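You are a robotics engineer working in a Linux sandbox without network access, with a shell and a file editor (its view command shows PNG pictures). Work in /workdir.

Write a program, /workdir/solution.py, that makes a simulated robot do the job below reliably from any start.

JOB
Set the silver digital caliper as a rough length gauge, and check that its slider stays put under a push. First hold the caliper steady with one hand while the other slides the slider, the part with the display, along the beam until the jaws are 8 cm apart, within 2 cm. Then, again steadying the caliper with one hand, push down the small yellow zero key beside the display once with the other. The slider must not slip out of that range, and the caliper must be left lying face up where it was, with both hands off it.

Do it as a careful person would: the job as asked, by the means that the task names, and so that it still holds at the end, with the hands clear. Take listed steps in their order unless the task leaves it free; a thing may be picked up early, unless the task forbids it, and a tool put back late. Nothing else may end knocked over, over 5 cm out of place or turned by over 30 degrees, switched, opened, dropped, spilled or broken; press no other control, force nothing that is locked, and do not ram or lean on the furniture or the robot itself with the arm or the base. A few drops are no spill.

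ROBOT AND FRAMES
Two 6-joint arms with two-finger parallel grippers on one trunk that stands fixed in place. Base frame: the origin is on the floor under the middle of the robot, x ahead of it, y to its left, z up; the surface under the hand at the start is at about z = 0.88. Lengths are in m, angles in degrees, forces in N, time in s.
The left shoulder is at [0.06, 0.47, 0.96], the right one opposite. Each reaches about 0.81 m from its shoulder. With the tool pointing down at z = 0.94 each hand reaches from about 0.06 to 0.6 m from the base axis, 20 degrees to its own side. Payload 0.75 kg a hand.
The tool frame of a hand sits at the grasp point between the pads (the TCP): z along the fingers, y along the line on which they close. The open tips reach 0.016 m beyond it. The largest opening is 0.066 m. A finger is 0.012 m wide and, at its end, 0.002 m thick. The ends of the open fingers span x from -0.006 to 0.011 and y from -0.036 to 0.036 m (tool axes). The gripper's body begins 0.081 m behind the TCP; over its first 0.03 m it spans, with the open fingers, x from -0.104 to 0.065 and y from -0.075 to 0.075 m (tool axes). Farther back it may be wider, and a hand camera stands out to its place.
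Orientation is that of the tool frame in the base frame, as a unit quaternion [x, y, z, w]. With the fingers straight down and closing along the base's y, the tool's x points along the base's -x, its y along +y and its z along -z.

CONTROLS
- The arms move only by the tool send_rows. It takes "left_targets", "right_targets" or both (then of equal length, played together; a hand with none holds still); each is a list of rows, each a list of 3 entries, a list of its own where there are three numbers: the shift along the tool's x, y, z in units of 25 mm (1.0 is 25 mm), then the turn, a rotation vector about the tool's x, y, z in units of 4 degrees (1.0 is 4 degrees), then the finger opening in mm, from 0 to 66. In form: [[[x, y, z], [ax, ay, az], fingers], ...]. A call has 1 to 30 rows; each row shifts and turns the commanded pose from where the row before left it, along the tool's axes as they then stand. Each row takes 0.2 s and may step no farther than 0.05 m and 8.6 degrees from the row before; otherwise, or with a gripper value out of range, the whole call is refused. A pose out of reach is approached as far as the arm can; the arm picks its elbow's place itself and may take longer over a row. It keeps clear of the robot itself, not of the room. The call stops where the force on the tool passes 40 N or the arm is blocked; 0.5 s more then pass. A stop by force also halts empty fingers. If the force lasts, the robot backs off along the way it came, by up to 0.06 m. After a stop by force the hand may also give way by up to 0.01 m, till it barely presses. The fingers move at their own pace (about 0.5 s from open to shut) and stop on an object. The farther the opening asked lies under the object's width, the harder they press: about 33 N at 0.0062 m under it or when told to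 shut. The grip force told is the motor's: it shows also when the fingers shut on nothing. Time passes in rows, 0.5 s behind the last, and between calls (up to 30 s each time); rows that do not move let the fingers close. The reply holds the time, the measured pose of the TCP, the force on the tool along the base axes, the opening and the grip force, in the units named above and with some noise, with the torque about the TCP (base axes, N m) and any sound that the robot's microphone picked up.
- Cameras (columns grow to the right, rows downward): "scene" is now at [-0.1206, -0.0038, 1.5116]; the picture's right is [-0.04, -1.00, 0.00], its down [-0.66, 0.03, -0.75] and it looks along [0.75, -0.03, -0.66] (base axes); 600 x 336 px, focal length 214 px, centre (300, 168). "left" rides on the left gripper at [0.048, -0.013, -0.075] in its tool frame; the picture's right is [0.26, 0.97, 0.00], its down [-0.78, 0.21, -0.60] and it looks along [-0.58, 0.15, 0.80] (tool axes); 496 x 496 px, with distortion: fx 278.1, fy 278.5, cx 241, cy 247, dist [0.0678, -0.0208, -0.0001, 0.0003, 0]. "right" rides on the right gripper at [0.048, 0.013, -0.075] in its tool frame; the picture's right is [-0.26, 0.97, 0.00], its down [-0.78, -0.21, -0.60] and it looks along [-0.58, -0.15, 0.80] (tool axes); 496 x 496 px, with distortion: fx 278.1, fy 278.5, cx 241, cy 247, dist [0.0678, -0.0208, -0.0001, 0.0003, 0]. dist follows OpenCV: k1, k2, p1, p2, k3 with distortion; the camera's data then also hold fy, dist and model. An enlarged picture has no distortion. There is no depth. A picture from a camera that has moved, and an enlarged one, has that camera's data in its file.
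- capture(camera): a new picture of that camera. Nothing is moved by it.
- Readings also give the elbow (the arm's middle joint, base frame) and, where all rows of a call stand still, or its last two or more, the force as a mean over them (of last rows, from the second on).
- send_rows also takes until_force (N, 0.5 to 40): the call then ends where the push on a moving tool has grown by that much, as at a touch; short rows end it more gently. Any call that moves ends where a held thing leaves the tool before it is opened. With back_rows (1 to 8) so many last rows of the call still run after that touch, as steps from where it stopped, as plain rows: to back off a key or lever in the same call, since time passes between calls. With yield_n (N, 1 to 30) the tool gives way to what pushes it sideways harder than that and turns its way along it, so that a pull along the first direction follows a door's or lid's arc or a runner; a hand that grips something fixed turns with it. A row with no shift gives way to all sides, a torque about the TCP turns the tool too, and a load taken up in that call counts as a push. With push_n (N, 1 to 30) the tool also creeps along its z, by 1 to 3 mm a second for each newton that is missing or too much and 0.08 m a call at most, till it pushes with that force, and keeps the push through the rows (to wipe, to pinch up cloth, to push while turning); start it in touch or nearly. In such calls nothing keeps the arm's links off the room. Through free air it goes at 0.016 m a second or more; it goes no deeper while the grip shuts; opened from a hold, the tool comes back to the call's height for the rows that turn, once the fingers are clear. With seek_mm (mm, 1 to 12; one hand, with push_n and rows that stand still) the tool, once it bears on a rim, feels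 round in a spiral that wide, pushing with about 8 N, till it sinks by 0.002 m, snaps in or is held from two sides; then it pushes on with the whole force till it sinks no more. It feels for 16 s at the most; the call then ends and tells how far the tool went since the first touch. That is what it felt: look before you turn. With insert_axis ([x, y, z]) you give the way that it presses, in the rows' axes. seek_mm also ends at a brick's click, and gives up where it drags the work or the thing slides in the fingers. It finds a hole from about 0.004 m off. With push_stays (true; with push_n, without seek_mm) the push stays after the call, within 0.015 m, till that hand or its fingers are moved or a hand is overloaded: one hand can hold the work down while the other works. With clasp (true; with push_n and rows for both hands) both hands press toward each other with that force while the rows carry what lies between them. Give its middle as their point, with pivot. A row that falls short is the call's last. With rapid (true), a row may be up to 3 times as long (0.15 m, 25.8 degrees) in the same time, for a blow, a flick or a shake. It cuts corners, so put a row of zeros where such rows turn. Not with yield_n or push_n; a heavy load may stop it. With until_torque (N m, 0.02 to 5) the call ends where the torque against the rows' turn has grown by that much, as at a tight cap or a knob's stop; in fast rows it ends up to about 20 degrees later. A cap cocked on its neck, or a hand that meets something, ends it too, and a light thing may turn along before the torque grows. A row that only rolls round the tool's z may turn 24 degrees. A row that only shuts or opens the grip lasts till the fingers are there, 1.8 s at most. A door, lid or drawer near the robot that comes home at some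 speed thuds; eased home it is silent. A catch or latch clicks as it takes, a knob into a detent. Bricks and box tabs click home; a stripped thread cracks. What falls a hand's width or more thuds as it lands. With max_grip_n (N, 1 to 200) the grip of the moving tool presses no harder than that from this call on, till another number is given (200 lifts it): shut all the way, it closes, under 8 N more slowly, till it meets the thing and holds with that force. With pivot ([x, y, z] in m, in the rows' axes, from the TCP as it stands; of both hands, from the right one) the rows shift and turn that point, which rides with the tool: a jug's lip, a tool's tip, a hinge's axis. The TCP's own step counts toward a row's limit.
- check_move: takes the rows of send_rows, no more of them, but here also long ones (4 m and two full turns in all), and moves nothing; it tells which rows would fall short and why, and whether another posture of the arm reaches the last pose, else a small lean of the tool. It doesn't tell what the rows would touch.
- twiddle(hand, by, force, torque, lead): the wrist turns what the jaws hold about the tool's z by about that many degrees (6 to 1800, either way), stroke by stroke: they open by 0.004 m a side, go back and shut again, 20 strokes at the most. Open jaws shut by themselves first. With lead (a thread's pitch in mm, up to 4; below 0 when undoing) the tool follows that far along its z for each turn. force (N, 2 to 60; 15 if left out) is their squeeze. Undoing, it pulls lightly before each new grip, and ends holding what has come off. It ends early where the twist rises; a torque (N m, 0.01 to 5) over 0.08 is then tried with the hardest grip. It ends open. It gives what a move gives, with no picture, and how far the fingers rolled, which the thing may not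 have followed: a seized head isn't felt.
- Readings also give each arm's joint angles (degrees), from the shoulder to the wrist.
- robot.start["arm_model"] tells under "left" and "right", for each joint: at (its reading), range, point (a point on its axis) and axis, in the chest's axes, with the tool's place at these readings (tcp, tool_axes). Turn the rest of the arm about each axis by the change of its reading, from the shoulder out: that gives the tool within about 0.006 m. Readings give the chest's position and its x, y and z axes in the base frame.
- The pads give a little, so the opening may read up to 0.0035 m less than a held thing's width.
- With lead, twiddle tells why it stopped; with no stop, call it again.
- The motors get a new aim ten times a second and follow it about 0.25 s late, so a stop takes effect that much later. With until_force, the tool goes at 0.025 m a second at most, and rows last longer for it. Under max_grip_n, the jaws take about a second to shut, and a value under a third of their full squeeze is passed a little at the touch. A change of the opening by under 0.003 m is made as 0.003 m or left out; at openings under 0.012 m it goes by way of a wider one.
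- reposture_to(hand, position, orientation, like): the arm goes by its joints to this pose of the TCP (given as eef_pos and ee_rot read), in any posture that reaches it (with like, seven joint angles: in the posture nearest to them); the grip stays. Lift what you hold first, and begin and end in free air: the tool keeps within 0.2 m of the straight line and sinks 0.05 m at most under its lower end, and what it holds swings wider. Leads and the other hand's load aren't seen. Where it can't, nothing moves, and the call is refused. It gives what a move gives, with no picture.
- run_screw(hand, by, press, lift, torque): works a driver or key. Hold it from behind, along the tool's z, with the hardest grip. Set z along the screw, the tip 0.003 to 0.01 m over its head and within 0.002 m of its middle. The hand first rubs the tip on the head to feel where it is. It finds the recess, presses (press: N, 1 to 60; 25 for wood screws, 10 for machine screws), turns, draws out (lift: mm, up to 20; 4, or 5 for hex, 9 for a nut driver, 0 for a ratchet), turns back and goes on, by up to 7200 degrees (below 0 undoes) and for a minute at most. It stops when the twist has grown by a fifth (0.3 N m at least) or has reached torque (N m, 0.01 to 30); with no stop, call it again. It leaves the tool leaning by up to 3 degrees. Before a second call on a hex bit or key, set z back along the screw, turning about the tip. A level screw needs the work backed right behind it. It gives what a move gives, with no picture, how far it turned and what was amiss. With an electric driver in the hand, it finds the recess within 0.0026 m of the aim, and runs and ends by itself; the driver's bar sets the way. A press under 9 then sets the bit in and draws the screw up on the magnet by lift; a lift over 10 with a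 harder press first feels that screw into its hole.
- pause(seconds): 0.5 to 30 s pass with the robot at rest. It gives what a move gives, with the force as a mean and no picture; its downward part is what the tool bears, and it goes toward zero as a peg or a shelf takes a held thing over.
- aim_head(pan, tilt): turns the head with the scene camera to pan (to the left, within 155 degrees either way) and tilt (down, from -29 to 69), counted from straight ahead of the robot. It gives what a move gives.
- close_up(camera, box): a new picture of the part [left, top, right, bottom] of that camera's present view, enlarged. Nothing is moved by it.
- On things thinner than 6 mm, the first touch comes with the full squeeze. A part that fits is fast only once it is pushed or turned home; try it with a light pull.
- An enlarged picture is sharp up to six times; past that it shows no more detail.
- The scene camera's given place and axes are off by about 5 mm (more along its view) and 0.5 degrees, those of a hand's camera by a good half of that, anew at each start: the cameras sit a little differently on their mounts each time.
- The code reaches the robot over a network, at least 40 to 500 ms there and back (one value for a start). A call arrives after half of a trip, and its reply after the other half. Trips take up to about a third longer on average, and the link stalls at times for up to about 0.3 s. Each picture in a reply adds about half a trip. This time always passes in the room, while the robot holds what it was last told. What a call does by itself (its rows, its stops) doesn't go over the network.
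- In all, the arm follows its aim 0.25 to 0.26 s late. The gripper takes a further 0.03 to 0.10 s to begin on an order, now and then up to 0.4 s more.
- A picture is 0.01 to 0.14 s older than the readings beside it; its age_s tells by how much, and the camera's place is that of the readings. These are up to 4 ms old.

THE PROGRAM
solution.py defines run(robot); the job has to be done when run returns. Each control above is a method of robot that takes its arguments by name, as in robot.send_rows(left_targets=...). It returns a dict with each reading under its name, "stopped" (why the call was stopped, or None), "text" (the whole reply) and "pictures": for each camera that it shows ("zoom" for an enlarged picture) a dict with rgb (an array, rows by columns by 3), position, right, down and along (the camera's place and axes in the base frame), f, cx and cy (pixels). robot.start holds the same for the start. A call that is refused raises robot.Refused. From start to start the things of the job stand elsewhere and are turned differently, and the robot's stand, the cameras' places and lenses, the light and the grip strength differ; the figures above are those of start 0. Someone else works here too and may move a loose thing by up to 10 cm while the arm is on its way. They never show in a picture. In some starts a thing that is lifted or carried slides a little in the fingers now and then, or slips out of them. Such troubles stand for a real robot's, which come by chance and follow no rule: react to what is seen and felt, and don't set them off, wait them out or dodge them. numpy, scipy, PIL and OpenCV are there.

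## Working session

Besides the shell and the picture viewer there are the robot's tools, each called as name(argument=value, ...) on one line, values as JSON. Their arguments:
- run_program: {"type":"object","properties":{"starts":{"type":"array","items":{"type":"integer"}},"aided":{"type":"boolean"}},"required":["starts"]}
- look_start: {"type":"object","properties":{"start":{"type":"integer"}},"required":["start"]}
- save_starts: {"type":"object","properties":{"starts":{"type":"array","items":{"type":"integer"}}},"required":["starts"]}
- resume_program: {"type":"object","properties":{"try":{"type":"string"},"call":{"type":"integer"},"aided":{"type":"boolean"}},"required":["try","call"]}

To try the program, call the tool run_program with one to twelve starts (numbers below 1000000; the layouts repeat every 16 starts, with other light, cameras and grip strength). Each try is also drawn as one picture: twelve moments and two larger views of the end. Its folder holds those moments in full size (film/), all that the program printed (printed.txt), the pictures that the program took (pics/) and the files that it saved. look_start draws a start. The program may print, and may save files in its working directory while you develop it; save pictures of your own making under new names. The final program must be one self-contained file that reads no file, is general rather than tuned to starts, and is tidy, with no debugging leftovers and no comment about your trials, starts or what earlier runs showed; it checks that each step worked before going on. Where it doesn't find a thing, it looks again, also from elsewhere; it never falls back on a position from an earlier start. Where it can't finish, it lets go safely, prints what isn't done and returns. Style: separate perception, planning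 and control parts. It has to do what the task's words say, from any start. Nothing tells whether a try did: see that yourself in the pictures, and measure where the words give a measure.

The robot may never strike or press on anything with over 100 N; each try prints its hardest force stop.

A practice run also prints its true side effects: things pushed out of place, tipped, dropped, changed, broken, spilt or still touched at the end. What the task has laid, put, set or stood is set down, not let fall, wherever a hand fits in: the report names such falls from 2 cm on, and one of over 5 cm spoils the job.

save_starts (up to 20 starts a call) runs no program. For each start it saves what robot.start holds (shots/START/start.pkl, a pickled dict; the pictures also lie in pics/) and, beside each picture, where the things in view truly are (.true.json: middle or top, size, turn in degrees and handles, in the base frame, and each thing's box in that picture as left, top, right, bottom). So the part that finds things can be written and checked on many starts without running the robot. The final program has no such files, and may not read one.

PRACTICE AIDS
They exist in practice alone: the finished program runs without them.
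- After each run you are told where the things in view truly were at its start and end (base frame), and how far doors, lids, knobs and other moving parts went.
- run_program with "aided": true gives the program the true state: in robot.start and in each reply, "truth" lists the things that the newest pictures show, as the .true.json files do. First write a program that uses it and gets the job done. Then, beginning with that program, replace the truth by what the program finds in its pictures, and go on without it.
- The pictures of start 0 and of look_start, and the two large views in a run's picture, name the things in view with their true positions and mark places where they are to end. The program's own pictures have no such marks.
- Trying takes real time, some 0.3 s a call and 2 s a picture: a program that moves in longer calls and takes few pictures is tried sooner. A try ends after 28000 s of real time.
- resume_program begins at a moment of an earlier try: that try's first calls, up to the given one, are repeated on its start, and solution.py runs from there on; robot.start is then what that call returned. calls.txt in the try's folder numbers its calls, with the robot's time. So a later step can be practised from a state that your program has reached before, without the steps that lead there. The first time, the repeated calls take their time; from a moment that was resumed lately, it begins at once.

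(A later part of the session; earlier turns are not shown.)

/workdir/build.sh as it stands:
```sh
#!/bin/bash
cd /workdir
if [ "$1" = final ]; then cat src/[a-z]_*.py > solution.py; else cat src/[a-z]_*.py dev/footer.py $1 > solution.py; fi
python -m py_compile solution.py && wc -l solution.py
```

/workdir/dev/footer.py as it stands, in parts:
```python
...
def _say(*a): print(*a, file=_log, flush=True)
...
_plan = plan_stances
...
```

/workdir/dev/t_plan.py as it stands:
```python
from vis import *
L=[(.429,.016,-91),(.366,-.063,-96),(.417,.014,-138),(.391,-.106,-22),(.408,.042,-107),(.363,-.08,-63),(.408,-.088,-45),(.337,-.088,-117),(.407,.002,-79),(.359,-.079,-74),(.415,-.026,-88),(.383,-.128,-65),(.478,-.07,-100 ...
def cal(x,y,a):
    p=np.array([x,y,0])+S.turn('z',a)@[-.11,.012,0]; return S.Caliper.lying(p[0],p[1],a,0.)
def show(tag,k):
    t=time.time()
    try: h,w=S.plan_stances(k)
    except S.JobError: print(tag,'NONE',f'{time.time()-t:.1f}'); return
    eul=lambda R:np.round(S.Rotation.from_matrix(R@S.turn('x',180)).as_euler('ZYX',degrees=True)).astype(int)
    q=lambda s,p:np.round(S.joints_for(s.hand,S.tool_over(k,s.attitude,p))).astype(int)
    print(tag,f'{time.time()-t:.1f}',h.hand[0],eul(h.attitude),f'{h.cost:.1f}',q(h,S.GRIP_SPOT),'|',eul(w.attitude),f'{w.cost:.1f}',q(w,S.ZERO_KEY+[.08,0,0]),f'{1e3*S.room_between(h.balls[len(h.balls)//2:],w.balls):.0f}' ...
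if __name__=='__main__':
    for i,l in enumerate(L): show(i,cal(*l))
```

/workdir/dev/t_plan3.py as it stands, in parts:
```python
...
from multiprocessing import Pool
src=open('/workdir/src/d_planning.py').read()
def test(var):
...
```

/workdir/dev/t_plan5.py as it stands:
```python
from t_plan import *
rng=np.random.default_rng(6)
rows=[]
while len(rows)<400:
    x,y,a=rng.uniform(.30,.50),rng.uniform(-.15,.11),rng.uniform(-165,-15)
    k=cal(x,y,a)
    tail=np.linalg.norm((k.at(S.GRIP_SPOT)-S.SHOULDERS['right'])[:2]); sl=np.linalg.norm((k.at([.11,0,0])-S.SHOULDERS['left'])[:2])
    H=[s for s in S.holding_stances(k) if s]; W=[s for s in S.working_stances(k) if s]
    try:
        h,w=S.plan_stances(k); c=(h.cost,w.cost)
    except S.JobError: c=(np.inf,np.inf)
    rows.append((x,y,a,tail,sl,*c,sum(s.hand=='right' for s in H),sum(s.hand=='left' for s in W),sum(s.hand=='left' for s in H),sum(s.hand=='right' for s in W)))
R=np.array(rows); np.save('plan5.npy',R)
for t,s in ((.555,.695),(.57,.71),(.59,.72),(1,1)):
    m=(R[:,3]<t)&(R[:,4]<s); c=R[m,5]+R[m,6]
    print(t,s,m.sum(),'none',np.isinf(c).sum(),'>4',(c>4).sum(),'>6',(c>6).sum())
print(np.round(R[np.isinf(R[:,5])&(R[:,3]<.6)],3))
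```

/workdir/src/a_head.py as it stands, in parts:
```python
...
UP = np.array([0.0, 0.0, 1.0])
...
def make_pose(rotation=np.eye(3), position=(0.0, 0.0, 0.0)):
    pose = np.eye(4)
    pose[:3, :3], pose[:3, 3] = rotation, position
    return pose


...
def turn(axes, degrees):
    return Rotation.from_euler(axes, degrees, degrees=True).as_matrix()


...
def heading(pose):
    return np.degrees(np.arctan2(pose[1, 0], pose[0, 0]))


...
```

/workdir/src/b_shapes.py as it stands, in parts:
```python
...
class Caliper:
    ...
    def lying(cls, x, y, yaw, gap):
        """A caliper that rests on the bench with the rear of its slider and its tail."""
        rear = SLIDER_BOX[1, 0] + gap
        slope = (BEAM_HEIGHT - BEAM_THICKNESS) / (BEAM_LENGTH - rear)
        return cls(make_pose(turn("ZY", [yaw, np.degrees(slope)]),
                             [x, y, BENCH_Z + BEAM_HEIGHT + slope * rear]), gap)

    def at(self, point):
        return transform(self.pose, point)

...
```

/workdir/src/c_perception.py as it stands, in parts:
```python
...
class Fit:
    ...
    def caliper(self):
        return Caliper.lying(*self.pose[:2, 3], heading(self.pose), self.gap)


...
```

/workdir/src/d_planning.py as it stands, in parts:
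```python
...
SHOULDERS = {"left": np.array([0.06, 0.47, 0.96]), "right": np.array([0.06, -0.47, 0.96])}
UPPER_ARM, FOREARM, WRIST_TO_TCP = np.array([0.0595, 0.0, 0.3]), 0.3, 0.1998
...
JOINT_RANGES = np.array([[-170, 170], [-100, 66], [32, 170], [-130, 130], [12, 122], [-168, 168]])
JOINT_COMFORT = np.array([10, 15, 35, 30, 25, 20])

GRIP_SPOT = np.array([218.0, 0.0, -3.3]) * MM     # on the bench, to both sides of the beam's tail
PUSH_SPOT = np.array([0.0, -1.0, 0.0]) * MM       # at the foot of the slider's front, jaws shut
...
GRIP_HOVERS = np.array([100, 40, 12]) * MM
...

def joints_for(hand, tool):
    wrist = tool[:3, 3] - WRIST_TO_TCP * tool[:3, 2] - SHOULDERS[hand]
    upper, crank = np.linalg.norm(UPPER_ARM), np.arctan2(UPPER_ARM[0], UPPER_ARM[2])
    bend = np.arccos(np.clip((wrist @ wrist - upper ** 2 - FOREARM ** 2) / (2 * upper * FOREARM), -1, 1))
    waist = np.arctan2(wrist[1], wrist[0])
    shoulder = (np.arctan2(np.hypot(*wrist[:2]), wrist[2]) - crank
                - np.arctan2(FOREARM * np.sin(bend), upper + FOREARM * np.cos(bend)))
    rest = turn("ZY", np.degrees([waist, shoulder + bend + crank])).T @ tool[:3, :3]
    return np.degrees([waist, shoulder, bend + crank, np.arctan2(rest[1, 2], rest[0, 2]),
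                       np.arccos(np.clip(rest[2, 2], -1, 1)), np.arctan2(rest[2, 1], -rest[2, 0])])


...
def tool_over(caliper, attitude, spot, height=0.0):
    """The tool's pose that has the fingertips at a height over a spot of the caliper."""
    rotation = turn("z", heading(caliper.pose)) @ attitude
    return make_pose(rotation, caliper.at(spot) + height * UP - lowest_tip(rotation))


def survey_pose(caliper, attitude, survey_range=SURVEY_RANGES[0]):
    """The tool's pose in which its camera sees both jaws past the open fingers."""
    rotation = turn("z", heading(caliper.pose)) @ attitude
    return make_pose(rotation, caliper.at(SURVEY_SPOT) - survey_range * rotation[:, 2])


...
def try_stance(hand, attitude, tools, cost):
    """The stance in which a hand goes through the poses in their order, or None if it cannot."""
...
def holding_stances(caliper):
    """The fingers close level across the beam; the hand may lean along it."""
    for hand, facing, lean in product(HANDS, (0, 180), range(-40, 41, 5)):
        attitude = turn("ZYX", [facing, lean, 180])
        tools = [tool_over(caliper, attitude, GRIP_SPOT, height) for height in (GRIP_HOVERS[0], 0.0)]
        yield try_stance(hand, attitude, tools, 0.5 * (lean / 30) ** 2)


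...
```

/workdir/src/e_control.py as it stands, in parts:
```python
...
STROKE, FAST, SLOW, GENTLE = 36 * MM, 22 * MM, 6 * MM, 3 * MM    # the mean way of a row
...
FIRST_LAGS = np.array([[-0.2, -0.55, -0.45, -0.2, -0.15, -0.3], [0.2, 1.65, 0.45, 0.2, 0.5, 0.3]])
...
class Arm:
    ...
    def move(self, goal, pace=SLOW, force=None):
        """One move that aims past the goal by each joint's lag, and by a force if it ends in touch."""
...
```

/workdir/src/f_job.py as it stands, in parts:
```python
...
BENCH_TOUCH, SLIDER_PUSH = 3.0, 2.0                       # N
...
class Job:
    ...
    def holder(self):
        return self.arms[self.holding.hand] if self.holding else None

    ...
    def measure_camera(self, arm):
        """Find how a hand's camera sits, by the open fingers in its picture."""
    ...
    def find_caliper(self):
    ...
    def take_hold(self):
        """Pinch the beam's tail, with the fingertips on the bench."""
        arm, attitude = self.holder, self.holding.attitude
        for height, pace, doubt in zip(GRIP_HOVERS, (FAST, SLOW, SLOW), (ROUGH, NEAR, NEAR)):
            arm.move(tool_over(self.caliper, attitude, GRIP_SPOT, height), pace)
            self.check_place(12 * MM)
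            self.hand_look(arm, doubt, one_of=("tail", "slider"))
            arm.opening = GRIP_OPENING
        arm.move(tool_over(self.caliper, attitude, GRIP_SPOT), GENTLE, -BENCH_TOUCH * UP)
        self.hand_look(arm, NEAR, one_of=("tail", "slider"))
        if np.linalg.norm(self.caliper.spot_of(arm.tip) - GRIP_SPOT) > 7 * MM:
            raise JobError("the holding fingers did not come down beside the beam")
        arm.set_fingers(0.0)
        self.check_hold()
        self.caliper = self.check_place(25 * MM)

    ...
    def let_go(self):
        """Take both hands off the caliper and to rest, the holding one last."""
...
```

```bash
cd /workdir && cp -r src src_bak5 && python - <<'E'
p='src/d_planning.py'
s=open(p).read()
def rep(old,new):
    global s
    assert s.count(old)==1,old
    s=s.replace(old,new)
rep('''JOINT_COMFORT = np.array([10, 15, 35, 30, 25, 20])
''','''JOINT_COMFORT = np.array([10, 15, 35, 30, 25, 20])
EASY_REACH = 0.57                                 # from the shoulder to the wrist
''')
rep('''def joints_for(hand, tool):
    wrist = tool[:3, 3] - WRIST_TO_TCP * tool[:3, 2] - SHOULDERS[hand]
''','''def shoulder_to_wrist(hand, tool):
    return tool[:3, 3] - WRIST_TO_TCP * tool[:3, 2] - SHOULDERS[hand]


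def joints_for(hand, tool):
    wrist = shoulder_to_wrist(hand, tool)
''')
rep('''def survey_pose(''','''def grip_pose(caliper, hand, attitude, height=0.0):
    """The holding tool's pose over the tail, drawn in where the height would stretch the arm."""
    tool = tool_over(caliper, attitude, GRIP_SPOT)
    low = shoulder_to_wrist(hand, tool)
    high = low + height * UP
    high *= min(1.0, max(EASY_REACH, np.linalg.norm(low)) / np.linalg.norm(high))
    return make_pose(position=high - low) @ tool


def survey_pose(''')
rep('''tools = [tool_over(caliper, attitude, GRIP_SPOT, height) for height in (GRIP_HOVERS[0], 0.0)]''',
    '''tools = [grip_pose(caliper, hand, attitude, height) for height in (GRIP_HOVERS[0], 0.0)]''')
open(p,'w').write(s)
p='src/f_job.py'
s=open(p).read()
rep('''arm.move(tool_over(self.caliper, attitude, GRIP_SPOT, height), pace)''','''arm.move(grip_pose(self.caliper, arm.hand, attitude, height), pace)''')
rep('''arm.move(tool_over(self.caliper, attitude, GRIP_SPOT), GENTLE, -BENCH_TOUCH * UP)''','''arm.move(grip_pose(self.caliper, arm.hand, attitude), GENTLE, -BENCH_TOUCH * UP)''')
open(p,'w').write(s)
E
cd dev; python t_plan.py; time python t_plan5.py
```

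```text
0 0.2 r [180 -25   0] 0.3 [ 37  29  84  24  53 116] | [ 90 -12 -20] 0.4 [-50  35  71  -6  52 136] 38
1 0.2 r [180 -20   0] 0.2 [ 37  12 110  20  46 120] | [ 90 -22 -20] 0.5 [-62  37  68   8  46 123] 39
2 0.2 r [ 0 25  0] 0.3 [ 57  18 101 -11  37  22] | [ 90 -22 -30] 1.3 [ -41   37   71  -38   60 -151] 33
3 0.3 r [180   0   0] 0.6 [37 45 51  0 84 59] | [ 60 -12 -40] 1.9 [-65  44  62  28  40  65] 34
4 0.3 r [180 -30   0] 0.6 [ 46  21  99  24  35 136] | [ 75 -22  10] 0.7 [-58  32  75  22  59 143] 30
5 0.3 r [180 -10   0] 0.1 [35 26 86 11 67 94] | [ 90 -22 -30] 0.8 [-68  41  65  30  48  76] 41
6 0.2 r [180  -5   0] 0.7 [34 41 58  5 81 78] | [ 90 -12 -40] 1.7 [-65  44  61  32  43  57] 41
7 0.3 r [180 -25   0] 1.4 [ 45  -2 131  16  28 150] | [105 -22 -20] 0.8 [-66  39  66   6  47 127] 35
8 0.2 r [180 -25   0] 0.3 [ 35  31  80  26  60 103] | [ 90 -12 -20] 0.2 [-54  34  72   3  51 116] 38
9 0.3 r [180 -15   0] 0.1 [ 34  20  96  17  60 100] | [ 75 -12 -30] 0.8 [-60  38  68  -7  43 127] 45
10 0.2 r [180 -20   0] 0.2 [ 35  26  89  20  56 113] | [ 90 -22 -20] 0.5 [-57  36  70  10  46 119] 39
11 0.3 r [180 -10   0] 0.1 [29 24 90 11 66 89] | [ 75 -22 -30] 2.8 [-65  49  48  14  48 105] 42
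12 0.2 r [180 -15   0] 0.1 [ 31  27  85  13  59 125] | [105 -22 -30] 2.3 [-53  49  50   1  45 128] 39
13 0.3 r [180 -20   0] 0.2 [  78   25   90  -20   56 -113] | [ 90 -22 -20] 0.4 [ -48   23   92  -33   56 -139] 39
14 0.2 r [180 -25   0] 1.7 [ 41   9 116  12  31 156] | [135 -12 -30] 1.8 [-56  43  58  -3  47 118] 39
15 0.3 r [180 -20   0] 0.2 [  69   27   87  -12   49 -146] | [ 75 -12 -20] 0.3 [ -43   26   85  -25   67 -147] 37
0.555 0.695 221 none 0 >4 7 >6 0
0.57 0.71 258 none 0 >4 13 >6 1
0.59 0.72 294 none 3 >4 24 >6 6
1 1 400 none 65 >4 109 >6 74
[[   0.48   -0.13 -129.18    0.43    0.75     inf     inf   30.      0.      0.     33.  ]
 [   0.46   -0.14 -132.15    0.42    0.74     inf     inf   24.      0.      0.     41.  ]
 [   0.49   -0.06  -61.44    0.59    0.68     inf     inf    0.      9.      0.     46.  ]
 [   0.49   -0.13  -85.99    0.5     0.75     inf     inf   34.      0.      0.     61.  ]
 [   0.45   -0.14 -158.6     0.41    0.73     inf     inf   32.      0.      0.     48.  ]
 [   0.44   -0.15 -148.7     0.39    0.73     inf     inf   20.      0.      0.     56.  ]
 [   0.37    0.01  -35.14    0.59    0.55     inf     inf   10.     66.      8.     87.  ]
 [   0.49   -0.11 -164.22    0.46    0.74     inf     inf   31.      0.      0.     24.  ]
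 [   0.43   -0.15 -149.76    0.38    0.73     inf     inf   25.      0.      0.     62.  ]
 [   0.48   -0.13  -91.45    0.49    0.73     inf     inf   34.      0.      0.     54.  ]
 [   0.47   -0.15 -104.05    0.45    0.75     inf     inf   34.      0.      0.     57.  ]
 [   0.44   -0.03  -48.62    0.58    0.63     inf     inf    0.     32.      0.     70.  ]
 [   0.48   -0.14  -99.85    0.47    0.74     inf     inf   34.      0.      0.     49.  ]
 [   0.5    -0.11  -76.48    0.54    0.73     inf     inf   33.      0.      0.     52.  ]
 [   0.46   -0.14 -136.33    0.41    0.75     inf     inf   17.      0.      0.     41.  ]
 [   0.49   -0.12  -59.94    0.56    0.73     inf     inf   34.      0.      0.     86.  ]]
real	2m53.248s
user	2m53.376s
sys	0m0.052s
```

```bash
cd /workdir && cat > dev/x_drag.py <<'E'

_LAY=[(.429,.016,-91,.595,.21),(.366,-.063,-96,.595,.16),(.417,.014,-138,.595,.26),(.391,-.106,-22,.595,.16),(.408,.042,-107,.595,.26),(.363,-.08,-63,.545,.26),(.408,-.088,-45,.595,.16),(.337,-.088,-117,.545,.21),(.407,.002,-79,.545,.16),(.359,-.079,-74,.595,.26),(.415,-.026,-88,.595,.26),(.383,-.128,-65,.595,.16),(.478,-.07,-100,.595,.26),(.321,.047,-159,.545,.16),(.427,-.07,-124,.595,.01),(.356,.089,-139,.595,.21)]
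_MINCOST = 3.0
def _cal(x, y, a):
    p = np.array([x, y, 0]) + turn('z', a) @ [-.11, .012, 0]
    return Caliper.lying(p[0], p[1], a, 0.)
_do = Job.do
def _dd(self):
    for arm in self.arms.values(): self.measure_camera(arm)
    self.cameras_measured = True
    self.find_caliper()
    m = self.caliper.at([.11, -.012, 0]); here = np.array([m[0], m[1], heading(self.caliper.pose)])
    lay = min(_LAY, key=lambda l: np.linalg.norm((here - l[:3]) * [1, 1, .002]))
    rng = np.random.default_rng(int(abs(m[0]) * 1e8))
    for n in range(400):
        t = np.array([lay[3] + rng.uniform(-.245, -.115), lay[4] + rng.uniform(-.36, -.08), rng.uniform(-165, -15)])
        if not -.15 < t[1] < .12 or abs(t[2] - here[2]) > 100: continue
        path = [_cal(*(here + (t - here) * s)) for s in np.linspace(0, 1, 9)]
        st = []
        for facing, lean in product((0, 180), range(-35, 36, 5)):
            att = turn("ZYX", [facing, lean, 180])
            ss = [try_stance("right", att, [grip_pose(c, "right", att, h) for h in (.1, 0)], 0.5 * (lean / 30) ** 2) for c in path]
            J = np.array([joints_for("right", grip_pose(c, "right", att)) for c in path])
            if all(ss) and np.abs(np.diff(J, axis=0)).max() < 30: st.append((max(s.cost for s in ss), ss[0]))
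        if not st: continue
        try: h, w = _plan(path[-1])
        except JobError: continue
        if h.cost + w.cost > _MINCOST * (1 - n / 300): break
    self.holding = min(st, key=lambda s: s[0])[1]; self.working = replace(self.holding, hand="left")
    print("drag to", np.round(t, 3).tolist(), "cost %.1f %.1f" % (h.cost, w.cost), h.hand)
    try:
        self.take_hold()
        for c in path[1:]:
            self.holder.move(grip_pose(c, "right", self.holding.attitude, .001), SLOW)
    except JobError as e: print("drag:", e)
    self.let_go()
    _say("== DRAGGED")
    for arm in self.arms.values(): arm.lags = FIRST_LAGS.copy()
    self.caliper = self.holding = self.working = None
    _do(self)
Job.do = _dd
E
./build.sh dev/x_drag.py
```

```text
1248 solution.py
```

run_program(starts=[80,82,83,85,88,93])

```text
start 80: the program ran to its end; ended at 177 s after 96 calls; force stops 0; side effects: caliper was pushed out of place; picture: runs/028_start80/film.png
truly, at the start (base frame, m): digital caliper middle [0.429, 0.016, 0.884], turned -91.0 degrees; caliper slider middle [0.441, 0.093, 0.889], slid to -0.0 (shut 0.0, open 0.15); steel block middle [0.595, 0.21, 0.89], turned -90.0 degrees
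truly, at the end (base frame, m): digital caliper middle [0.372, -0.15, 0.885], turned -43.0 degrees; caliper slider middle [0.38, -0.144, 0.888], slid to 0.0791 (shut 0.0, open 0.15); caliper zero key middle [0.376, -0.152, 0.896], slid to -0.0 (shut 0.0, open 0.001); caliper power key middle [0.362, -0.139, 0.896], slid to -0.0 (shut 0.0, open 0.001); caliper lock screw middle [0.389, -0.123, 0.885], turned to 0.0 degrees (shut 0.0, open 180.0); aluminium block middle [0.59, 0.295, 0.895], turned -90.0 degrees; steel block middle [0.595, 0.21, 0.89], turned -90.0 degrees; vise knob middle [0.62, 0.41, 0.913], turned to -0.0 degrees (shut 0.0, open 360.0); nylon offcut middle [0.631, -0.308, 0.881], turned -65.0 degrees; flange nut middle [0.639, -0.25, 0.89], turned 77.0 degrees; short clamp bolt middle [0.642, -0.234, 0.891], turned 77.0 degrees
truly, parts that move: caliper slider slides from 0 (shut) to 150 (open) mm: -0 at the start, -0 to 79.1 on the way, 79.1 at the end; vise knob turns from 0 (shut) to 360 (open) degrees: -0 at the start, -0 to -0 on the way, -0 at the end; caliper zero key slides from 0 (shut) to 1 (open) mm: -0 at the start, -0 to 1 on the way, -0 at the end; caliper power key slides from 0 (shut) to 1 (open) mm: -0 at the start, -0 to -0 on the way, -0 at the end; short bolt's clamp plate slides from 0 (shut) to 66 (open) mm: 11 at the start, 11 to 11 on the way, 11 at the end; pink grinding wheel turns from 0 (shut) to 360 (open) degrees: -0 at the start, -0 to -0 on the way, -0 at the end; caliper lock screw turns from 0 (shut) to 180 (open) degrees: 0 at the start, 0 to 0 on the way, 0 at the end; long bolt's clamp plate slides from 0 (shut) to 76 (open) mm: 31.5 at the start, 31.5 to 31.5 on the way, 31.5 at the end
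drag to [0.364, -0.15, -42.533] cost 0.0 3.0 right
Done: the zero key is pressed and the jaws stay 79 mm apart.

start 82: the program ran to its end; ended at 192 s after 96 calls; force stops 0; side effects: caliper was pushed out of place; picture: runs/028_start82/film.png
truly, at the start (base frame, m): digital caliper middle [0.417, 0.014, 0.884], turned -138.0 degrees; caliper slider middle [0.481, 0.058, 0.889], slid to -0.0 (shut 0.0, open 0.15); steel block middle [0.595, 0.26, 0.89], turned -90.0 degrees; short clamp bolt middle [0.642, -0.184, 0.891], turned 77.0 degrees; flange nut middle [0.639, -0.2, 0.89], turned 77.0 degrees
truly, at the end (base frame, m): digital caliper middle [0.468, -0.097, 0.885], turned -135.0 degrees; caliper slider middle [0.473, -0.107, 0.888], slid to 0.0808 (shut 0.0, open 0.15); caliper zero key middle [0.464, -0.103, 0.896], slid to -0.0 (shut 0.0, open 0.001); caliper power key middle [0.478, -0.088, 0.896], slid to -0.0 (shut 0.0, open 0.001); aluminium block middle [0.59, 0.345, 0.895], turned -90.0 degrees; steel block middle [0.595, 0.26, 0.89], turned -90.0 degrees; vise knob middle [0.62, 0.46, 0.913], turned to -0.0 degrees (shut 0.0, open 360.0)
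truly, parts that move: caliper slider slides from 0 (shut) to 150 (open) mm: -0 at the start, -0 to 80.8 on the way, 80.8 at the end; vise knob turns from 0 (shut) to 360 (open) degrees: -0 at the start, -0 to -0 on the way, -0 at the end; caliper zero key slides from 0 (shut) to 1 (open) mm: -0 at the start, -0 to 1 on the way, -0 at the end; caliper power key slides from 0 (shut) to 1 (open) mm: -0 at the start, -0 to -0 on the way, -0 at the end; caliper lock screw turns from 0 (shut) to 180 (open) degrees: 0 at the start, 0 to 0 on the way, 0 at the end; short bolt's clamp plate slides from 0 (shut) to 66 (open) mm: 11 at the start, 11 to 11 on the way, 11 at the end; pink grinding wheel turns from 0 (shut) to 360 (open) degrees: -0 at the start, -0 to -0 on the way, -0 at the end; grinder switch turns from -12 (shut) to 12 (open) degrees: -12 at the start, -12 to -12 on the way, -12 at the end
drag to [0.467, -0.096, -135.83] cost 0.5 3.4 right
Done: the zero key is pressed and the jaws stay 81 mm apart.

start 83: the program ran to its end; ended at 166 s after 98 calls; force stops 0; side effects: caliper was pushed out of place; picture: runs/028_start83/film.png
truly, at the start (base frame, m): digital caliper middle [0.391, -0.106, 0.884], turned -22.0 degrees; caliper slider middle [0.323, -0.068, 0.889], slid to -0.0 (shut 0.0, open 0.15); caliper zero key middle [0.323, -0.077, 0.896], slid to -0.0 (shut 0.0, open 0.001); caliper lock screw middle [0.323, -0.046, 0.886], turned to 0.0 degrees (shut 0.0, open 180.0); caliper power key middle [0.304, -0.07, 0.897], slid to -0.0 (shut 0.0, open 0.001); flange nut middle [0.639, -0.3, 0.89], turned 77.0 degrees; short clamp bolt middle [0.642, -0.284, 0.891], turned 77.0 degrees; steel block middle [0.595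, 0.16, 0.89], turned -90.0 degrees; short bolt's clamp plate middle [0.66, -0.268, 0.892], slid to 0.011 (shut 0.0, open 0.066); aluminium block middle [0.59, 0.245, 0.895], turned -90.0 degrees
truly, at the end (base frame, m): digital caliper middle [0.456, -0.146, 0.885], turned -73.0 degrees; caliper slider middle [0.467, -0.145, 0.888], slid to 0.0794 (shut 0.0, open 0.15); caliper zero key middle [0.459, -0.151, 0.896], slid to -0.0 (shut 0.0, open 0.001); caliper power key middle [0.453, -0.132, 0.896], slid to -0.0 (shut 0.0, open 0.001); caliper lock screw middle [0.484, -0.131, 0.885], turned to 0.0 degrees (shut 0.0, open 180.0); aluminium block middle [0.59, 0.245, 0.895], turned -90.0 degrees; vise knob middle [0.62, 0.36, 0.913], turned to -0.0 degrees (shut 0.0, open 360.0); steel block middle [0.595, 0.16, 0.89], turned -90.0 degrees; flange nut middle [0.639, -0.3, 0.89], turned 77.0 degrees; short clamp bolt middle [0.642, -0.284, 0.891], turned 77.0 degrees
truly, parts that move: caliper slider slides from 0 (shut) to 150 (open) mm: -0 at the start, -0 to 79.4 on the way, 79.4 at the end; caliper zero key slides from 0 (shut) to 1 (open) mm: -0 at the start, -0 to 1 on the way, -0 at the end; caliper lock screw turns from 0 (shut) to 180 (open) degrees: 0 at the start, 0 to 0 on the way, 0 at the end; caliper power key slides from 0 (shut) to 1 (open) mm: -0 at the start, -0 to -0 on the way, -0 at the end; short bolt's clamp plate slides from 0 (shut) to 66 (open) mm: 11 at the start, 11 to 11 on the way, 11 at the end; vise knob turns from 0 (shut) to 360 (open) degrees: -0 at the start, -0 to -0 on the way, -0 at the end; vise jaw slides from -40 (shut) to 44 (open) mm: -0 at the start, -0 to -0 on the way, -0 at the end; pink grinding wheel turns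 from 0 (shut) to 360 (open) degrees: -0 at the start, -0 to -0 on the way, -0 at the end
drag to [0.451, -0.136, -73.666] cost 0.0 6.5 right
Done: the zero key is pressed and the jaws stay 79 mm apart.

start 85: the program ran to its end; ended at 212 s after 114 calls; force stops 0; side effects: caliper was pushed out of place; picture: runs/028_start85/film.png
truly, at the start (base frame, m): digital caliper middle [0.363, -0.08, 0.884], turned -63.0 degrees; caliper slider middle [0.337, -0.007, 0.889], slid to -0.0 (shut 0.0, open 0.15); caliper zero key middle [0.33, -0.014, 0.896], slid to -0.0 (shut 0.0, open 0.001); caliper power key middle [0.321, 0.004, 0.897], slid to -0.0 (shut 0.0, open 0.001); caliper lock screw middle [0.352, 0.01, 0.886], turned to 0.0 degrees (shut 0.0, open 180.0); steel block middle [0.545, 0.26, 0.89], turned -90.0 degrees; flange nut middle [0.589, -0.2, 0.89], turned 77.0 degrees; short clamp bolt middle [0.592, -0.184, 0.891], turned 77.0 degrees; grinder switch middle [0.636, 0.075, 0.905], turned to -12.0 degrees (shut -12.0, open 12.0); short bolt's clamp plate middle [0.61, -0.169, 0.892], slid to 0.011 (shut 0.0, open 0.066)
truly, at the end (base frame, m): digital caliper middle [0.365, 0.112, 0.885], turned -57.0 degrees; caliper slider middle [0.377, 0.114, 0.888], slid to 0.0814 (shut 0.0, open 0.15); caliper zero key middle [0.371, 0.107, 0.896], slid to -0.0 (shut 0.0, open 0.001); caliper power key middle [0.36, 0.124, 0.896], slid to -0.0 (shut 0.0, open 0.001); caliper lock screw middle [0.39, 0.132, 0.885], turned to 0.0 degrees (shut 0.0, open 180.0); aluminium block middle [0.54, 0.345, 0.895], turned -90.0 degrees; steel block middle [0.545, 0.26, 0.89], turned -90.0 degrees; vise knob middle [0.57, 0.459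, 0.913], turned to -0.0 degrees (shut 0.0, open 360.0); flange nut middle [0.589, -0.2, 0.89], turned 77.0 degrees; front handwheel grip middle [0.554, -0.558, 0.934], turned to 0.0 degrees (shut 0.0, open 360.0); short clamp bolt middle [0.592, -0.184, 0.891], turned 77.0 degrees; brass block middle [0.63, 0.355, 0.892], turned -90.0 degrees; short bolt's clamp plate middle [0.61, -0.169, 0.892], slid to 0.011 (shut 0.0, open 0.066)
truly, parts that move: caliper slider slides from 0 (shut) to 150 (open) mm: -0 at the start, -0 to 81.4 on the way, 81.4 at the end; caliper zero key slides from 0 (shut) to 1 (open) mm: -0 at the start, -0 to 1 on the way, -0 at the end; caliper power key slides from 0 (shut) to 1 (open) mm: -0 at the start, -0 to -0 on the way, -0 at the end; caliper lock screw turns from 0 (shut) to 180 (open) degrees: 0 at the start, 0 to 0 on the way, 0 at the end; grinder switch turns from -12 (shut) to 12 (open) degrees: -12 at the start, -12 to -12 on the way, -12 at the end; short bolt's clamp plate slides from 0 (shut) to 66 (open) mm: 11 at the start, 11 to 11 on the way, 11 at the end; vise knob turns from 0 (shut) to 360 (open) degrees: -0 at the start, -0 to -0 on the way, -0 at the end; front handwheel grip turns from 0 (shut) to 360 (open) degrees: 0 at the start, 0 to 0 on the way, 0 at the end
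drag to [0.358, 0.117, -57.805] cost 4.4 0.3 right
Done: the zero key is pressed and the jaws stay 81 mm apart.

start 88: the program ran to its end; ended at 178 s after 98 calls; force stops 0; side effects: caliper was pushed out of place; picture: runs/028_start88/film.png
truly, at the start (base frame, m): digital caliper middle [0.407, 0.002, 0.884], turned -79.0 degrees; caliper slider middle [0.403, 0.079, 0.889], slid to -0.0 (shut 0.0, open 0.15); caliper power key middle [0.391, 0.094, 0.897], slid to -0.0 (shut 0.0, open 0.001); steel block middle [0.545, 0.16, 0.89], turned -90.0 degrees; aluminium block middle [0.54, 0.245, 0.895], turned -90.0 degrees; vise knob middle [0.57, 0.36, 0.913], turned to -0.0 degrees (shut 0.0, open 360.0); brass block middle [0.63, 0.255, 0.892], turned -90.0 degrees; grinder switch middle [0.636, -0.025, 0.905], turned to -12.0 degrees (shut -12.0, open 12.0); short clamp bolt middle [0.592, -0.284, 0.891], turned 77.0 degrees; small plastic bag middle [0.656, -0.159, 0.883]; short bolt's clamp plate middle [0.61, -0.268, 0.892], slid to 0.011 (shut 0.0, open 0.066)
truly, at the end (base frame, m): digital caliper middle [0.409, -0.111, 0.885], turned -20.0 degrees; caliper slider middle [0.42, -0.104, 0.888], slid to 0.0841 (shut 0.0, open 0.15); caliper zero key middle [0.419, -0.113, 0.896], slid to -0.0 (shut 0.0, open 0.001); caliper power key middle [0.401, -0.106, 0.896], slid to -0.0 (shut 0.0, open 0.001); aluminium block middle [0.54, 0.245, 0.895], turned -90.0 degrees; caliper lock screw middle [0.419, -0.081, 0.885], turned to 0.0 degrees (shut 0.0, open 180.0); vise knob middle [0.57, 0.36, 0.913], turned to -0.0 degrees (shut 0.0, open 360.0); steel block middle [0.545, 0.16, 0.89], turned -90.0 degrees; flange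 nut middle [0.589, -0.3, 0.89], turned 77.0 degrees; short clamp bolt middle [0.592, -0.284, 0.891], turned 77.0 degrees; vise jaw middle [0.57, 0.49, 0.913], slid to -0.0 (shut -0.04, open 0.044); short bolt's clamp plate middle [0.61, -0.268, 0.892], slid to 0.011 (shut 0.0, open 0.066); drill vise middle [0.57, 0.49, 0.903], turned -90.0 degrees; brass block middle [0.63, 0.255, 0.892], turned -90.0 degrees
truly, parts that move: caliper slider slides from 0 (shut) to 150 (open) mm: -0 at the start, -0 to 84.2 on the way, 84.1 at the end; caliper power key slides from 0 (shut) to 1 (open) mm: -0 at the start, -0 to -0 on the way, -0 at the end; vise knob turns from 0 (shut) to 360 (open) degrees: -0 at the start, -0 to -0 on the way, -0 at the end; grinder switch turns from -12 (shut) to 12 (open) degrees: -12 at the start, -12 to -12 on the way, -12 at the end; short bolt's clamp plate slides from 0 (shut) to 66 (open) mm: 11 at the start, 11 to 11 on the way, 11 at the end; vise jaw slides from -40 (shut) to 44 (open) mm: -0 at the start, -0 to -0 on the way, -0 at the end; caliper zero key slides from 0 (shut) to 1 (open) mm: -0 at the start, -0 to 1 on the way, -0 at the end; pink grinding wheel turns from 0 (shut) to 360 (open) degrees: -0 at the start, -0 to -0 on the way, -0 at the end
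drag to [0.419, -0.116, -17.607] cost 0.7 3.1 right
Done: the zero key is pressed and the jaws stay 84 mm apart.

start 93: the program ran to its end; ended at 192 s after 100 calls; force stops 0; side effects: caliper was pushed out of place; picture: runs/028_start93/film.png
truly, at the start (base frame, m): digital caliper middle [0.321, 0.047, 0.884], turned -159.0 degrees; caliper slider middle [0.397, 0.065, 0.889], slid to -0.0 (shut 0.0, open 0.15); aluminium block middle [0.54, 0.245, 0.895], turned -90.0 degrees; steel block middle [0.545, 0.16, 0.89], turned -90.0 degrees; vise knob middle [0.57, 0.36, 0.913], turned to -0.0 degrees (shut 0.0, open 360.0); brass block middle [0.63, 0.255, 0.892], turned -90.0 degrees; grinder switch middle [0.636, -0.025, 0.905], turned to -12.0 degrees (shut -12.0, open 12.0); short clamp bolt middle [0.592, -0.284, 0.891], turned 77.0 degrees; small plastic bag middle [0.656, -0.159, 0.883]
truly, at the end (base frame, m): digital caliper middle [0.407, -0.093, 0.885], turned -156.0 degrees; caliper slider middle [0.407, -0.104, 0.888], slid to 0.0817 (shut 0.0, open 0.15); caliper zero key middle [0.4, -0.097, 0.896], slid to -0.0 (shut 0.0, open 0.001); caliper lock screw middle [0.422, -0.12, 0.885], turned to 0.0 degrees (shut 0.0, open 180.0); caliper power key middle [0.419, -0.089, 0.896], slid to -0.0 (shut 0.0, open 0.001); aluminium block middle [0.54, 0.245, 0.895], turned -90.0 degrees; vise knob middle [0.57, 0.36, 0.913], turned to -0.0 degrees (shut 0.0, open 360.0); flange nut middle [0.589, -0.3, 0.89], turned 77.0 degrees; nylon offcut middle [0.581, -0.358, 0.881], turned -65.0 degrees; steel block middle [0.545, 0.16, 0.89], turned -90.0 degrees; short clamp bolt middle [0.592, -0.284, 0.891], turned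 77.0 degrees; short bolt's clamp plate middle [0.61, -0.268, 0.892], slid to 0.011 (shut 0.0, open 0.066); drill vise middle [0.57, 0.49, 0.903], turned -90.0 degrees; brass block middle [0.63, 0.255, 0.892], turned -90.0 degrees
truly, parts that move: caliper slider slides from 0 (shut) to 150 (open) mm: -0 at the start, -0 to 81.7 on the way, 81.7 at the end; vise knob turns from 0 (shut) to 360 (open) degrees: -0 at the start, -0 to -0 on the way, -0 at the end; grinder switch turns from -12 (shut) to 12 (open) degrees: -12 at the start, -12 to -12 on the way, -12 at the end; vise jaw slides from -40 (shut) to 44 (open) mm: -0 at the start, -0 to -0 on the way, -0 at the end; short bolt's clamp plate slides from 0 (shut) to 66 (open) mm: 11 at the start, 11 to 11 on the way, 11 at the end; caliper zero key slides from 0 (shut) to 1 (open) mm: -0 at the start, -0 to 1 on the way, -0 at the end; caliper power key slides from 0 (shut) to 1 (open) mm: -0 at the start, -0 to -0 on the way, -0 at the end; caliper lock screw turns from 0 (shut) to 180 (open) degrees: 0 at the start, 0 to 0 on the way, 0 at the end
drag to [0.4, -0.092, -156.578] cost 0.4 3.7 right
Done: the zero key is pressed and the jaws stay 81 mm apart.
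```

```bash
cd /workdir && python dev/sum.py 028 2>&1 | cut -c1-220; grep -n "DRAGGED" -A 200 runs/028_start85/dev.log | cut -c1-190 | head -70
```

```text
## 028_start80 PLAN right [180.  -5.  -0.] 0.0 [ 75. -12. -40.] 3.1 find take let_ DRAG find take meas push meas pres meas let_ find
   push -2/-2/-0.8 -2/-2/-0.9 -2/-1/-0.8 -2/-2/-0.9 -2/-2/-0.8 -2/-2/-0.8 -2/-2/-0.7
   worst 0.79 LOOK32 hand b45/45 h0/0 s163/219 t0/0 st [-0.4 -0.  -0.2 -0.3 -0.8  0.6  0.3] gap 77.0 tip [113.  -11.1  23.9]
   maxF 34 heard ['click'] stopped []
## 028_start82 PLAN right [ 0. 25. -0.] 0.5 [150. -12. -40.] 3.4 find take let_ DRAG find take meas push meas pres meas let_ find
   push (-0.3/-1.) -0/-0/-0.7 -1/-0/-0.2 -2/0/0.4 -2/-0/0.9 -2/-0/0.9 -2/-0/0.8
   worst 0.92 LOOK17 hand b127/129 h10/10 s54/77 t102/102 st [ 0.1 -0.2  0.1 -0.5 -0.6 -0.2 -0. ] gap 0.3 tip [217.   -1.2  
   maxF 31 heard ['click'] stopped []
## 028_start83 PLAN right [180.  -5.  -0.] 0.0 [ 90. -22. -40.] 6.6 find take let_ DRAG find take meas push meas pres meas let_ find
   push 0/-1/-0.2 -0/0/-0.2 -1/1/0.0 -0/-0/-0.1 0/-1/-0.3 0/-1/-0.3 0/-1/-0.4
   worst 0.84 LOOK32 hand b78/78 h0/0 s170/216 t0/0 st [-0.   0.1  0.5  0.3 -0.6  0.3  0.5] gap 78.4 tip [114.6 -12.8  23. ]
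   maxF 33 heard ['click'] stopped []
## 028_start85 PLAN right [ 0. 40. -0.] 5.1 [ 90. -12. -20.] 0.2 find take let_ DRAG find take meas push meas push meas pres meas let_ find
   push -1/-0/-0.1 -1/-0/0.1 -1/-1/0.2 -1/-1/-0.2 -1/-1/0.1 -1/-1/-0.2 -0/-1/-0.4 -0/-1/-0.7 -0/-1/-0.7
   worst 0.78 LOOK38 hand b161/161 h0/0 s164/258 t0/0 st [ 0.1 -0.2 -0.   0.1 -0.2  0.2  0.2] gap 79.7 tip [114.4 -12.9  21.
   maxF 35 heard ['click'] stopped []
## 028_start88 PLAN right [180.  10.  -0.] 0.8 [ 60. -12. -40.] 3.0 find take let_ DRAG find take meas push meas pres meas let_ find
   push -5/-2/-0.2 -5/-2/-0.2 -5/-1/-0.1 -5/-2/-0.2 -5/-1/-0.3 -5/-0/-0.3 -5/-0/-0.4
   worst 0.81 LOOK28 hand b36/36 h0/0 s203/259 t0/0 st [-0.2  0.1 -0.2  0.1  0.4 -0.2 -0. ] gap 71.9 tip [67.1 -0.2 -0.3] wa
   maxF 31 heard ['click'] stopped []
## 028_start93 PLAN right [180. -30.  -0.] 0.7 [150. -22. -30.] 3.0 find take let_ DRAG find take meas push meas pres meas let_ find
   push (-0.7/0.8) -3/-1/0.6 -3/-1/0.7 -3/-1/0.9 -3/-1/1.2 -3/-1/0.9 -3/-1/0.9
   worst 0.91 LOOK16 hand b79/79 h121/121 s252/296 t0/0 st [ 0.7  0.5  0.2  0.3 -0.6  0.4  0.1] gap 0.4 tip [-8.4 -3.2 36.3]
   maxF 33 heard ['click'] stopped []
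30:== DRAGGED
31-== find_caliper
32-  LOOK10 head b194/194 h105/105 s259/260 t41/41 st [ 0.7  0.  -0.1  0.2  0.3 -1.4  0.6] gap 2.5 at [354.9 113.6 879.8] yaw -56.1 
33-PLAN right [ 0. 40. -0.] 5.1 [ 90. -12. -20.] 0.2
34-== take_hold
35-77s c37 r tip [216.6 -20.2  90.1] err [-2.5  1.6  0.5] 0.5 F [0.2 5.5 4.6] w 66.0  
36-  LOOK11 head b194/194 h105/105 s260/260 t41/41 st [ 0.6 -0.  -0.   0.   0.  -1.5  0. ] gap 2.5 at [355.1 113.6 879.7] yaw -56.2 
37-  LOOK12 hand b131/131 h32/32 s91/109 t0/0 st [-0.9 -0.6 -0.3  0.4 -0.8 -0.8  0.3] gap 2.6 tip [209.8 -19.3  96.1] was [216.6 -20.2  90.1] 
38-82s c40 r tip [218.2  -7.5  31.8] err [-0.  -0.2 -3.3] 0.3 F [  1.6 -10.7   1.2] w 36.0  
39-  LOOK13 head b189/189 h105/105 s261/261 t4/7 st [ 0.4 -0.  -0.1 -0.1 -0.1 -1.  -0.1] gap 2.4 at [353.9 112.9 881.5] yaw -56.3 
40-  LOOK14 hand b117/117 h15/15 s39/75 t92/92 st [-0.4  0.1  0.1 -0.4  1.   0.1  0.1] gap 2.7 tip [221.3  -8.1  31.7] was [218.2  -7.5  31.8] 
41-85s c43 r tip [217.5  -0.3   7.9] err [-0.5  1.6 -0.5] 0.2 F [  5.6 -34.4  -1.8] w 36.0  
42-  LOOK15 head b165/165 h105/105 s262/262 t0/0 st [ 0.   0.  -0.1 -0.3 -0.2 -0.4 -0.1] gap 2.3 at [352.3 112.  883.9] yaw -56.5 
43-  LOOK16 hand b96/96 h11/11 s32/66 t103/103 st [ 0.   0.3  0.1 -0.   0.  -0.4  0.1] gap 2.7 tip [217.5  -0.2   9.2] was [217.5  -0.3   7.9] 
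44-89s c46 r tip [219.4   0.8  -4.3] err [ 1.3  0.7 -1. ] 0.5 F [  5.2 -27.5   2.2] w 36.0 push 3.0 
45-  LOOK17 hand b77/77 h9/9 s13/63 t104/104 st [ 0.1  0.   0.1  0.   0.  -0.   0. ] gap 2.7 tip [219.4   0.6  -4.2] was [219.4   0.8  -4.3] 
46-  LOOK18 head b160/160 h105/105 s262/262 t0/0 st [-0.  -0.  -0.1 -0.3 -0.2 -0.5 -0.1] gap 2.3 at [352.4 112.  883.8] yaw -56.4 
47-== measure_gap
48-101s c51 l tip [  1.3 -33.9  77.2] err [-2.2 -1.7  0.5] 0.5 F [-1.   0.5  5. ] w 66.0  
49-  LOOK19 hand b109/109 h148/148 s307/310 t0/0 st [ 0.3 -0.5  0.7  1.6  0.8 -0.2  0.1] gap 2.9 tip [ -0.6 -47.   78.5] was [  1.3 -33.9  77.2] 
50-== push_slider
51-106s c53 l tip [-8.7 -2.4 41.5] err [ 0.  -1.3  1.5] 0.7 F [ 0.5 -1.   6.5] w 66.0  
52-  LOOK20 hand b95/95 h126/126 s249/276 t0/0 st [-0.2  0.2 -0.1 -0.3 -0.1  0.2 -0. ] gap 2.8 tip [-8.4 -1.5 40.9] was [-8.7 -2.4 41.5] 
53-110s c56 l tip [-8.1 -2.2 13.3] err [ 0.2 -1.2 -0.7] 0.2 F [ 0.3 -0.8  7.2] w 0.0  
54-  LOOK21 hand b92/92 h26/26 s165/165 t0/0 st [-0.1 -0.1 -0.5  0.  -0.3  0.1 -0. ] gap 2.8 tip [-8.3 -2.1 13.3] was [-8.1 -2.2 13.3] 
55-113s c58 l tip [-8.1 -1.3  1.4] err [-0.1 -0.2  0.4] 0.2 F [ 0.4 -0.7  7.6] w 0.0  
56-  LOOK22 hand b79/79 h0/0 s161/165 t0/0 st [-0.   0.  -0.2 -0.2 -0.1  0.1 -0. ] gap 2.8 tip [-8.1 -1.1  1.3] was [-8.1 -1.3  1.4] 
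57-115s c60 l tip [ 6.6  0.5 -0. ] err [1.7 1.4 1.8] 0.5 F [-15.8  -2.1   6.9] w 0.0 push 2.0 
58-  LOOK23 hand b90/90 h0/0 s137/153 t0/0 st [-0.  -0.   0.2  1.   0.7 -0.1  0.2] gap 7.4 tip [ 6.6 -0.3 -0.1] was [ 6.6  0.5 -0.2] 
59-118s c62 l tip [15.4  0.4  0.3] err [-1.1  1.8  2. ] 0.6 F [-16.8   0.5   6.6] w 0.0 push 2.0 
60-  LOOK24 hand b89/89 h10/30 s136/148 t0/0 st [-0.1 -0.2 -0.2  1.   0.7 -0.1  0. ] gap 16.4 tip [15.4 -0.3  0.1] was [15.4  0.4  0. ] 
61-120s c64 l tip [29.6  0.2  0.6] err [-0.4  1.9  2.2] 0.6 F [-17.    1.2   4.8] w 0.0 push 2.0 
62-  LOOK25 hand b91/97 h6/6 s140/155 t0/0 st [-0.1 -0.2  0.   1.1  0.7 -0.1  0. ] gap 30.7 tip [29.6 -0.6  0.2] was [29.6  0.2  0.2] 
63-123s c66 l tip [41.4 -0.7  0.3] err [-1.3  1.2  2. ] 0.6 F [-17.3   0.3   7.3] w 0.0 push 2.0 
64-  LOOK26 hand b95/104 h0/34 s154/159 t0/0 st [ 0.1 -0.1  0.1  0.5  0.3  0.  -0.1] gap 42.1 tip [41.4 -1.1 -0.2] was [41.4 -0.7 -0.2] 
65-125s c68 l tip [55.4 -0.6  0.7] err [-0.3  1.4  2.2] 0.7 F [-16.7   0.2   4. ] w 0.0 push 2.0 
66-  LOOK27 hand b102/105 h0/33 s155/158 t0/0 st [-0.  -0.3 -0.3  0.8  0.5 -0.   0.1] gap 56.4 tip [55.4 -1.1  0.1] was [55.4 -0.6  0.1] 
67-128s c70 l tip [67.7  0.   0.4] err [-0.3  1.8  2. ] 0.4 F [-17.8  -0.2   3.7] w 0.0 push 2.0 
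68-  LOOK28 hand b112/115 h0/0 s150/155 t0/0 st [-0.2 -0.3 -0.6  1.1  0.8 -0.1 -0.1] gap 68.4 tip [67.7 -0.8 -0.2] was [67.8  0.  -0.2] 
69-130s c72 l tip [78.6 -0.8  0.4] err [-1.7  1.1  1.7] 0.5 F [-18.3  -0.8   4.3] w 0.0 push 2.0 
70-  LOOK29 hand b112/112 h0/0 s156/159 t0/0 st [-0.1 -0.2 -0.2  0.4  0.2  0.1 -0. ] gap 79.0 tip [78.6 -1.1 -0.4] was [78.7 -0.8 -0.3] 
71-132s c74 l tip [72.4 -3.  14.8] err [-0.  -1.9  5.3] 1.0 F [12.2  0.8 -3.8] w 0.0  
72-135s c75 l tip [72.8 -2.8 47.1] err [-1.3  0.2  1.9] 0.4 F [ 8.6  0.1 -6.4] w 0.0  
73-== measure_gap
74-137s c76 l tip [  0.7 -29.4  80.9] err [-1.5  2.8  4.7] 1.0 F [ 7.1  0.8 -2.5] w 0.0  
75-  LOOK30 hand b112/112 h196/196 s254/259 t0/0 st [-0.   0.1  0.5  1.3 -1.3 -0.2 -2.3] gap 69.9 tip [ -5.5 -29.8  81.2] was [ -0.2 -28.9  80.9] 
76-== push_slider
77-143s c79 l tip [53.3 -0.9 38.1] err [-1.1  0.1 -1.9] 0.3 F [-10.5  -2.6   0.8] w 66.0  
78-  LOOK31 hand b113/113 h11/11 s314/317 t0/0 st [ 0.1  0.2 -0.2 -0.3 -0.6 -0.1  0.1] gap 69.9 tip [52.4  0.9 38.5] was [53.3 -0.9 38.1] 
79-148s c82 l tip [55.4 -1.1 14.6] err [-0.1 -0.1  0.6] 0.4 F [ 0.8 -0.2  7.8] w 0.0  
80-  LOOK32 hand b122/122 h72/72 s159/159 t0/0 st [-0.1 -0.1 -0.3 -0.4  0.   0.7  0.4] gap 70.1 tip [55.5 -0.9 14.1] was [55.4 -1.1 14.6] 
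81-151s c84 l tip [55.4 -1.2  2.1] err [-0.5 -0.2  1.1] 0.1 F [ 0.1 -1.7  6.7] w 0.0  
82-  LOOK33 hand b102/102 h32/32 s163/163 t0/0 st [-0.1 -0.1 -0.5 -0.2 -0.1  0.1 -0. ] gap 70.1 tip [55.4 -1.   2. ] was [55.4 -1.2  2.1] 
83-153s c86 l tip [72.9 -0.8 -0.5] err [0.8 0.2 1.4] 0.4 F [-17.3  -1.2   1.6] w 0.0 push 2.0 
84-  LOOK34 hand b107/107 h0/0 s159/160 t0/0 st [ 0.1 -0.1  0.   0.2  0.1  0.1  0. ] gap 73.1 tip [73.  -1.  -0.7] was [73.  -0.8 -0.7] 
85-156s c88 l tip [80.5 -0.3 -0.1] err [0.8 0.7 1.4] 0.4 F [-18.4  -0.6   2.3] w 0.0 push 2.0 
86-  LOOK35 hand b101/101 h0/0 s153/156 t0/0 st [-0.1 -0.3 -0.5  0.8  0.5  0.   0. ] gap 80.7 tip [80.5 -0.9 -0.7] was [80.5 -0.3 -0.6] 
87-158s c90 l tip [75.  -1.3 10.4] err [ 0.9 -0.4  1.1] 0.3 F [15.3  0.3 -4.1] w 0.0  
88-160s c91 l tip [74.4 -0.6 40.2] err [-2.4  0.5 -0.6] 0.4 F [11.3 -0.3 -3. ] w 0.0  
89-== measure_gap
90-162s c92 l tip [  1.4 -30.4  79.2] err [-0.6  1.7  3.1] 0.5 F [13.8  0.3 -0.2] w 0.0  
91-  LOOK36 hand b122/122 h207/207 s259/263 t0/0 st [ 0.1 -0.1  0.4  0.6  0.5  0.  -0.3] gap 79.6 tip [  0.6 -33.7  78.9] was [  0.4 -31.4  79. ] 
92-== press_key
93-170s c95 l tip [112.2 -11.3  47.3] err [-1.8  0.7 -2.2] 0.2 F [-13.1  -1.6   0.1] w 66.0  
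94-  LOOK37 hand b107/107 h0/0 s279/324 t0/0 st [-0.2  0.1 -0.1 -0.6 -0.9 -0.4  0.1] gap 79.6 tip [110.7  -8.3  48.5] was [112.2 -11.3  47.3] 
95-175s c98 l tip [114.6 -12.9  21.8] err [-0.3 -0.9 -1.7] 0.7 F [1.4 0.9 7.1] w 0.0  
96-  LOOK38 hand b161/161 h0/0 s164/258 t0/0 st [ 0.1 -0.2 -0.   0.1 -0.2  0.2  0.2] gap 79.7 tip [114.4 -12.9  21.7] was [114.6 -12.9  21.8] 
97-177s c100 l tip [115.2 -12.7  14.2] err [-0.3 -0.7 -0.9] 0.4 F [0.8 0.5 5.7] w 0.0  
98-  TEXT heard: click
99-== measure_gap
```

```bash
cd /workdir && sed -e 's/if h.cost + w.cost > _MINCOST \* (1 - n \/ 300): break/if h.cost > 2.6 * (1 - n \/ 500): break/' dev/x_drag.py > dev/x_drag2.py && grep -n "h.cost >" dev/x_drag2.py && ./build.sh dev/x_drag2.py
```

```text
28:        if h.cost > 2.6 * (1 - n / 500): break
1248 solution.py
```

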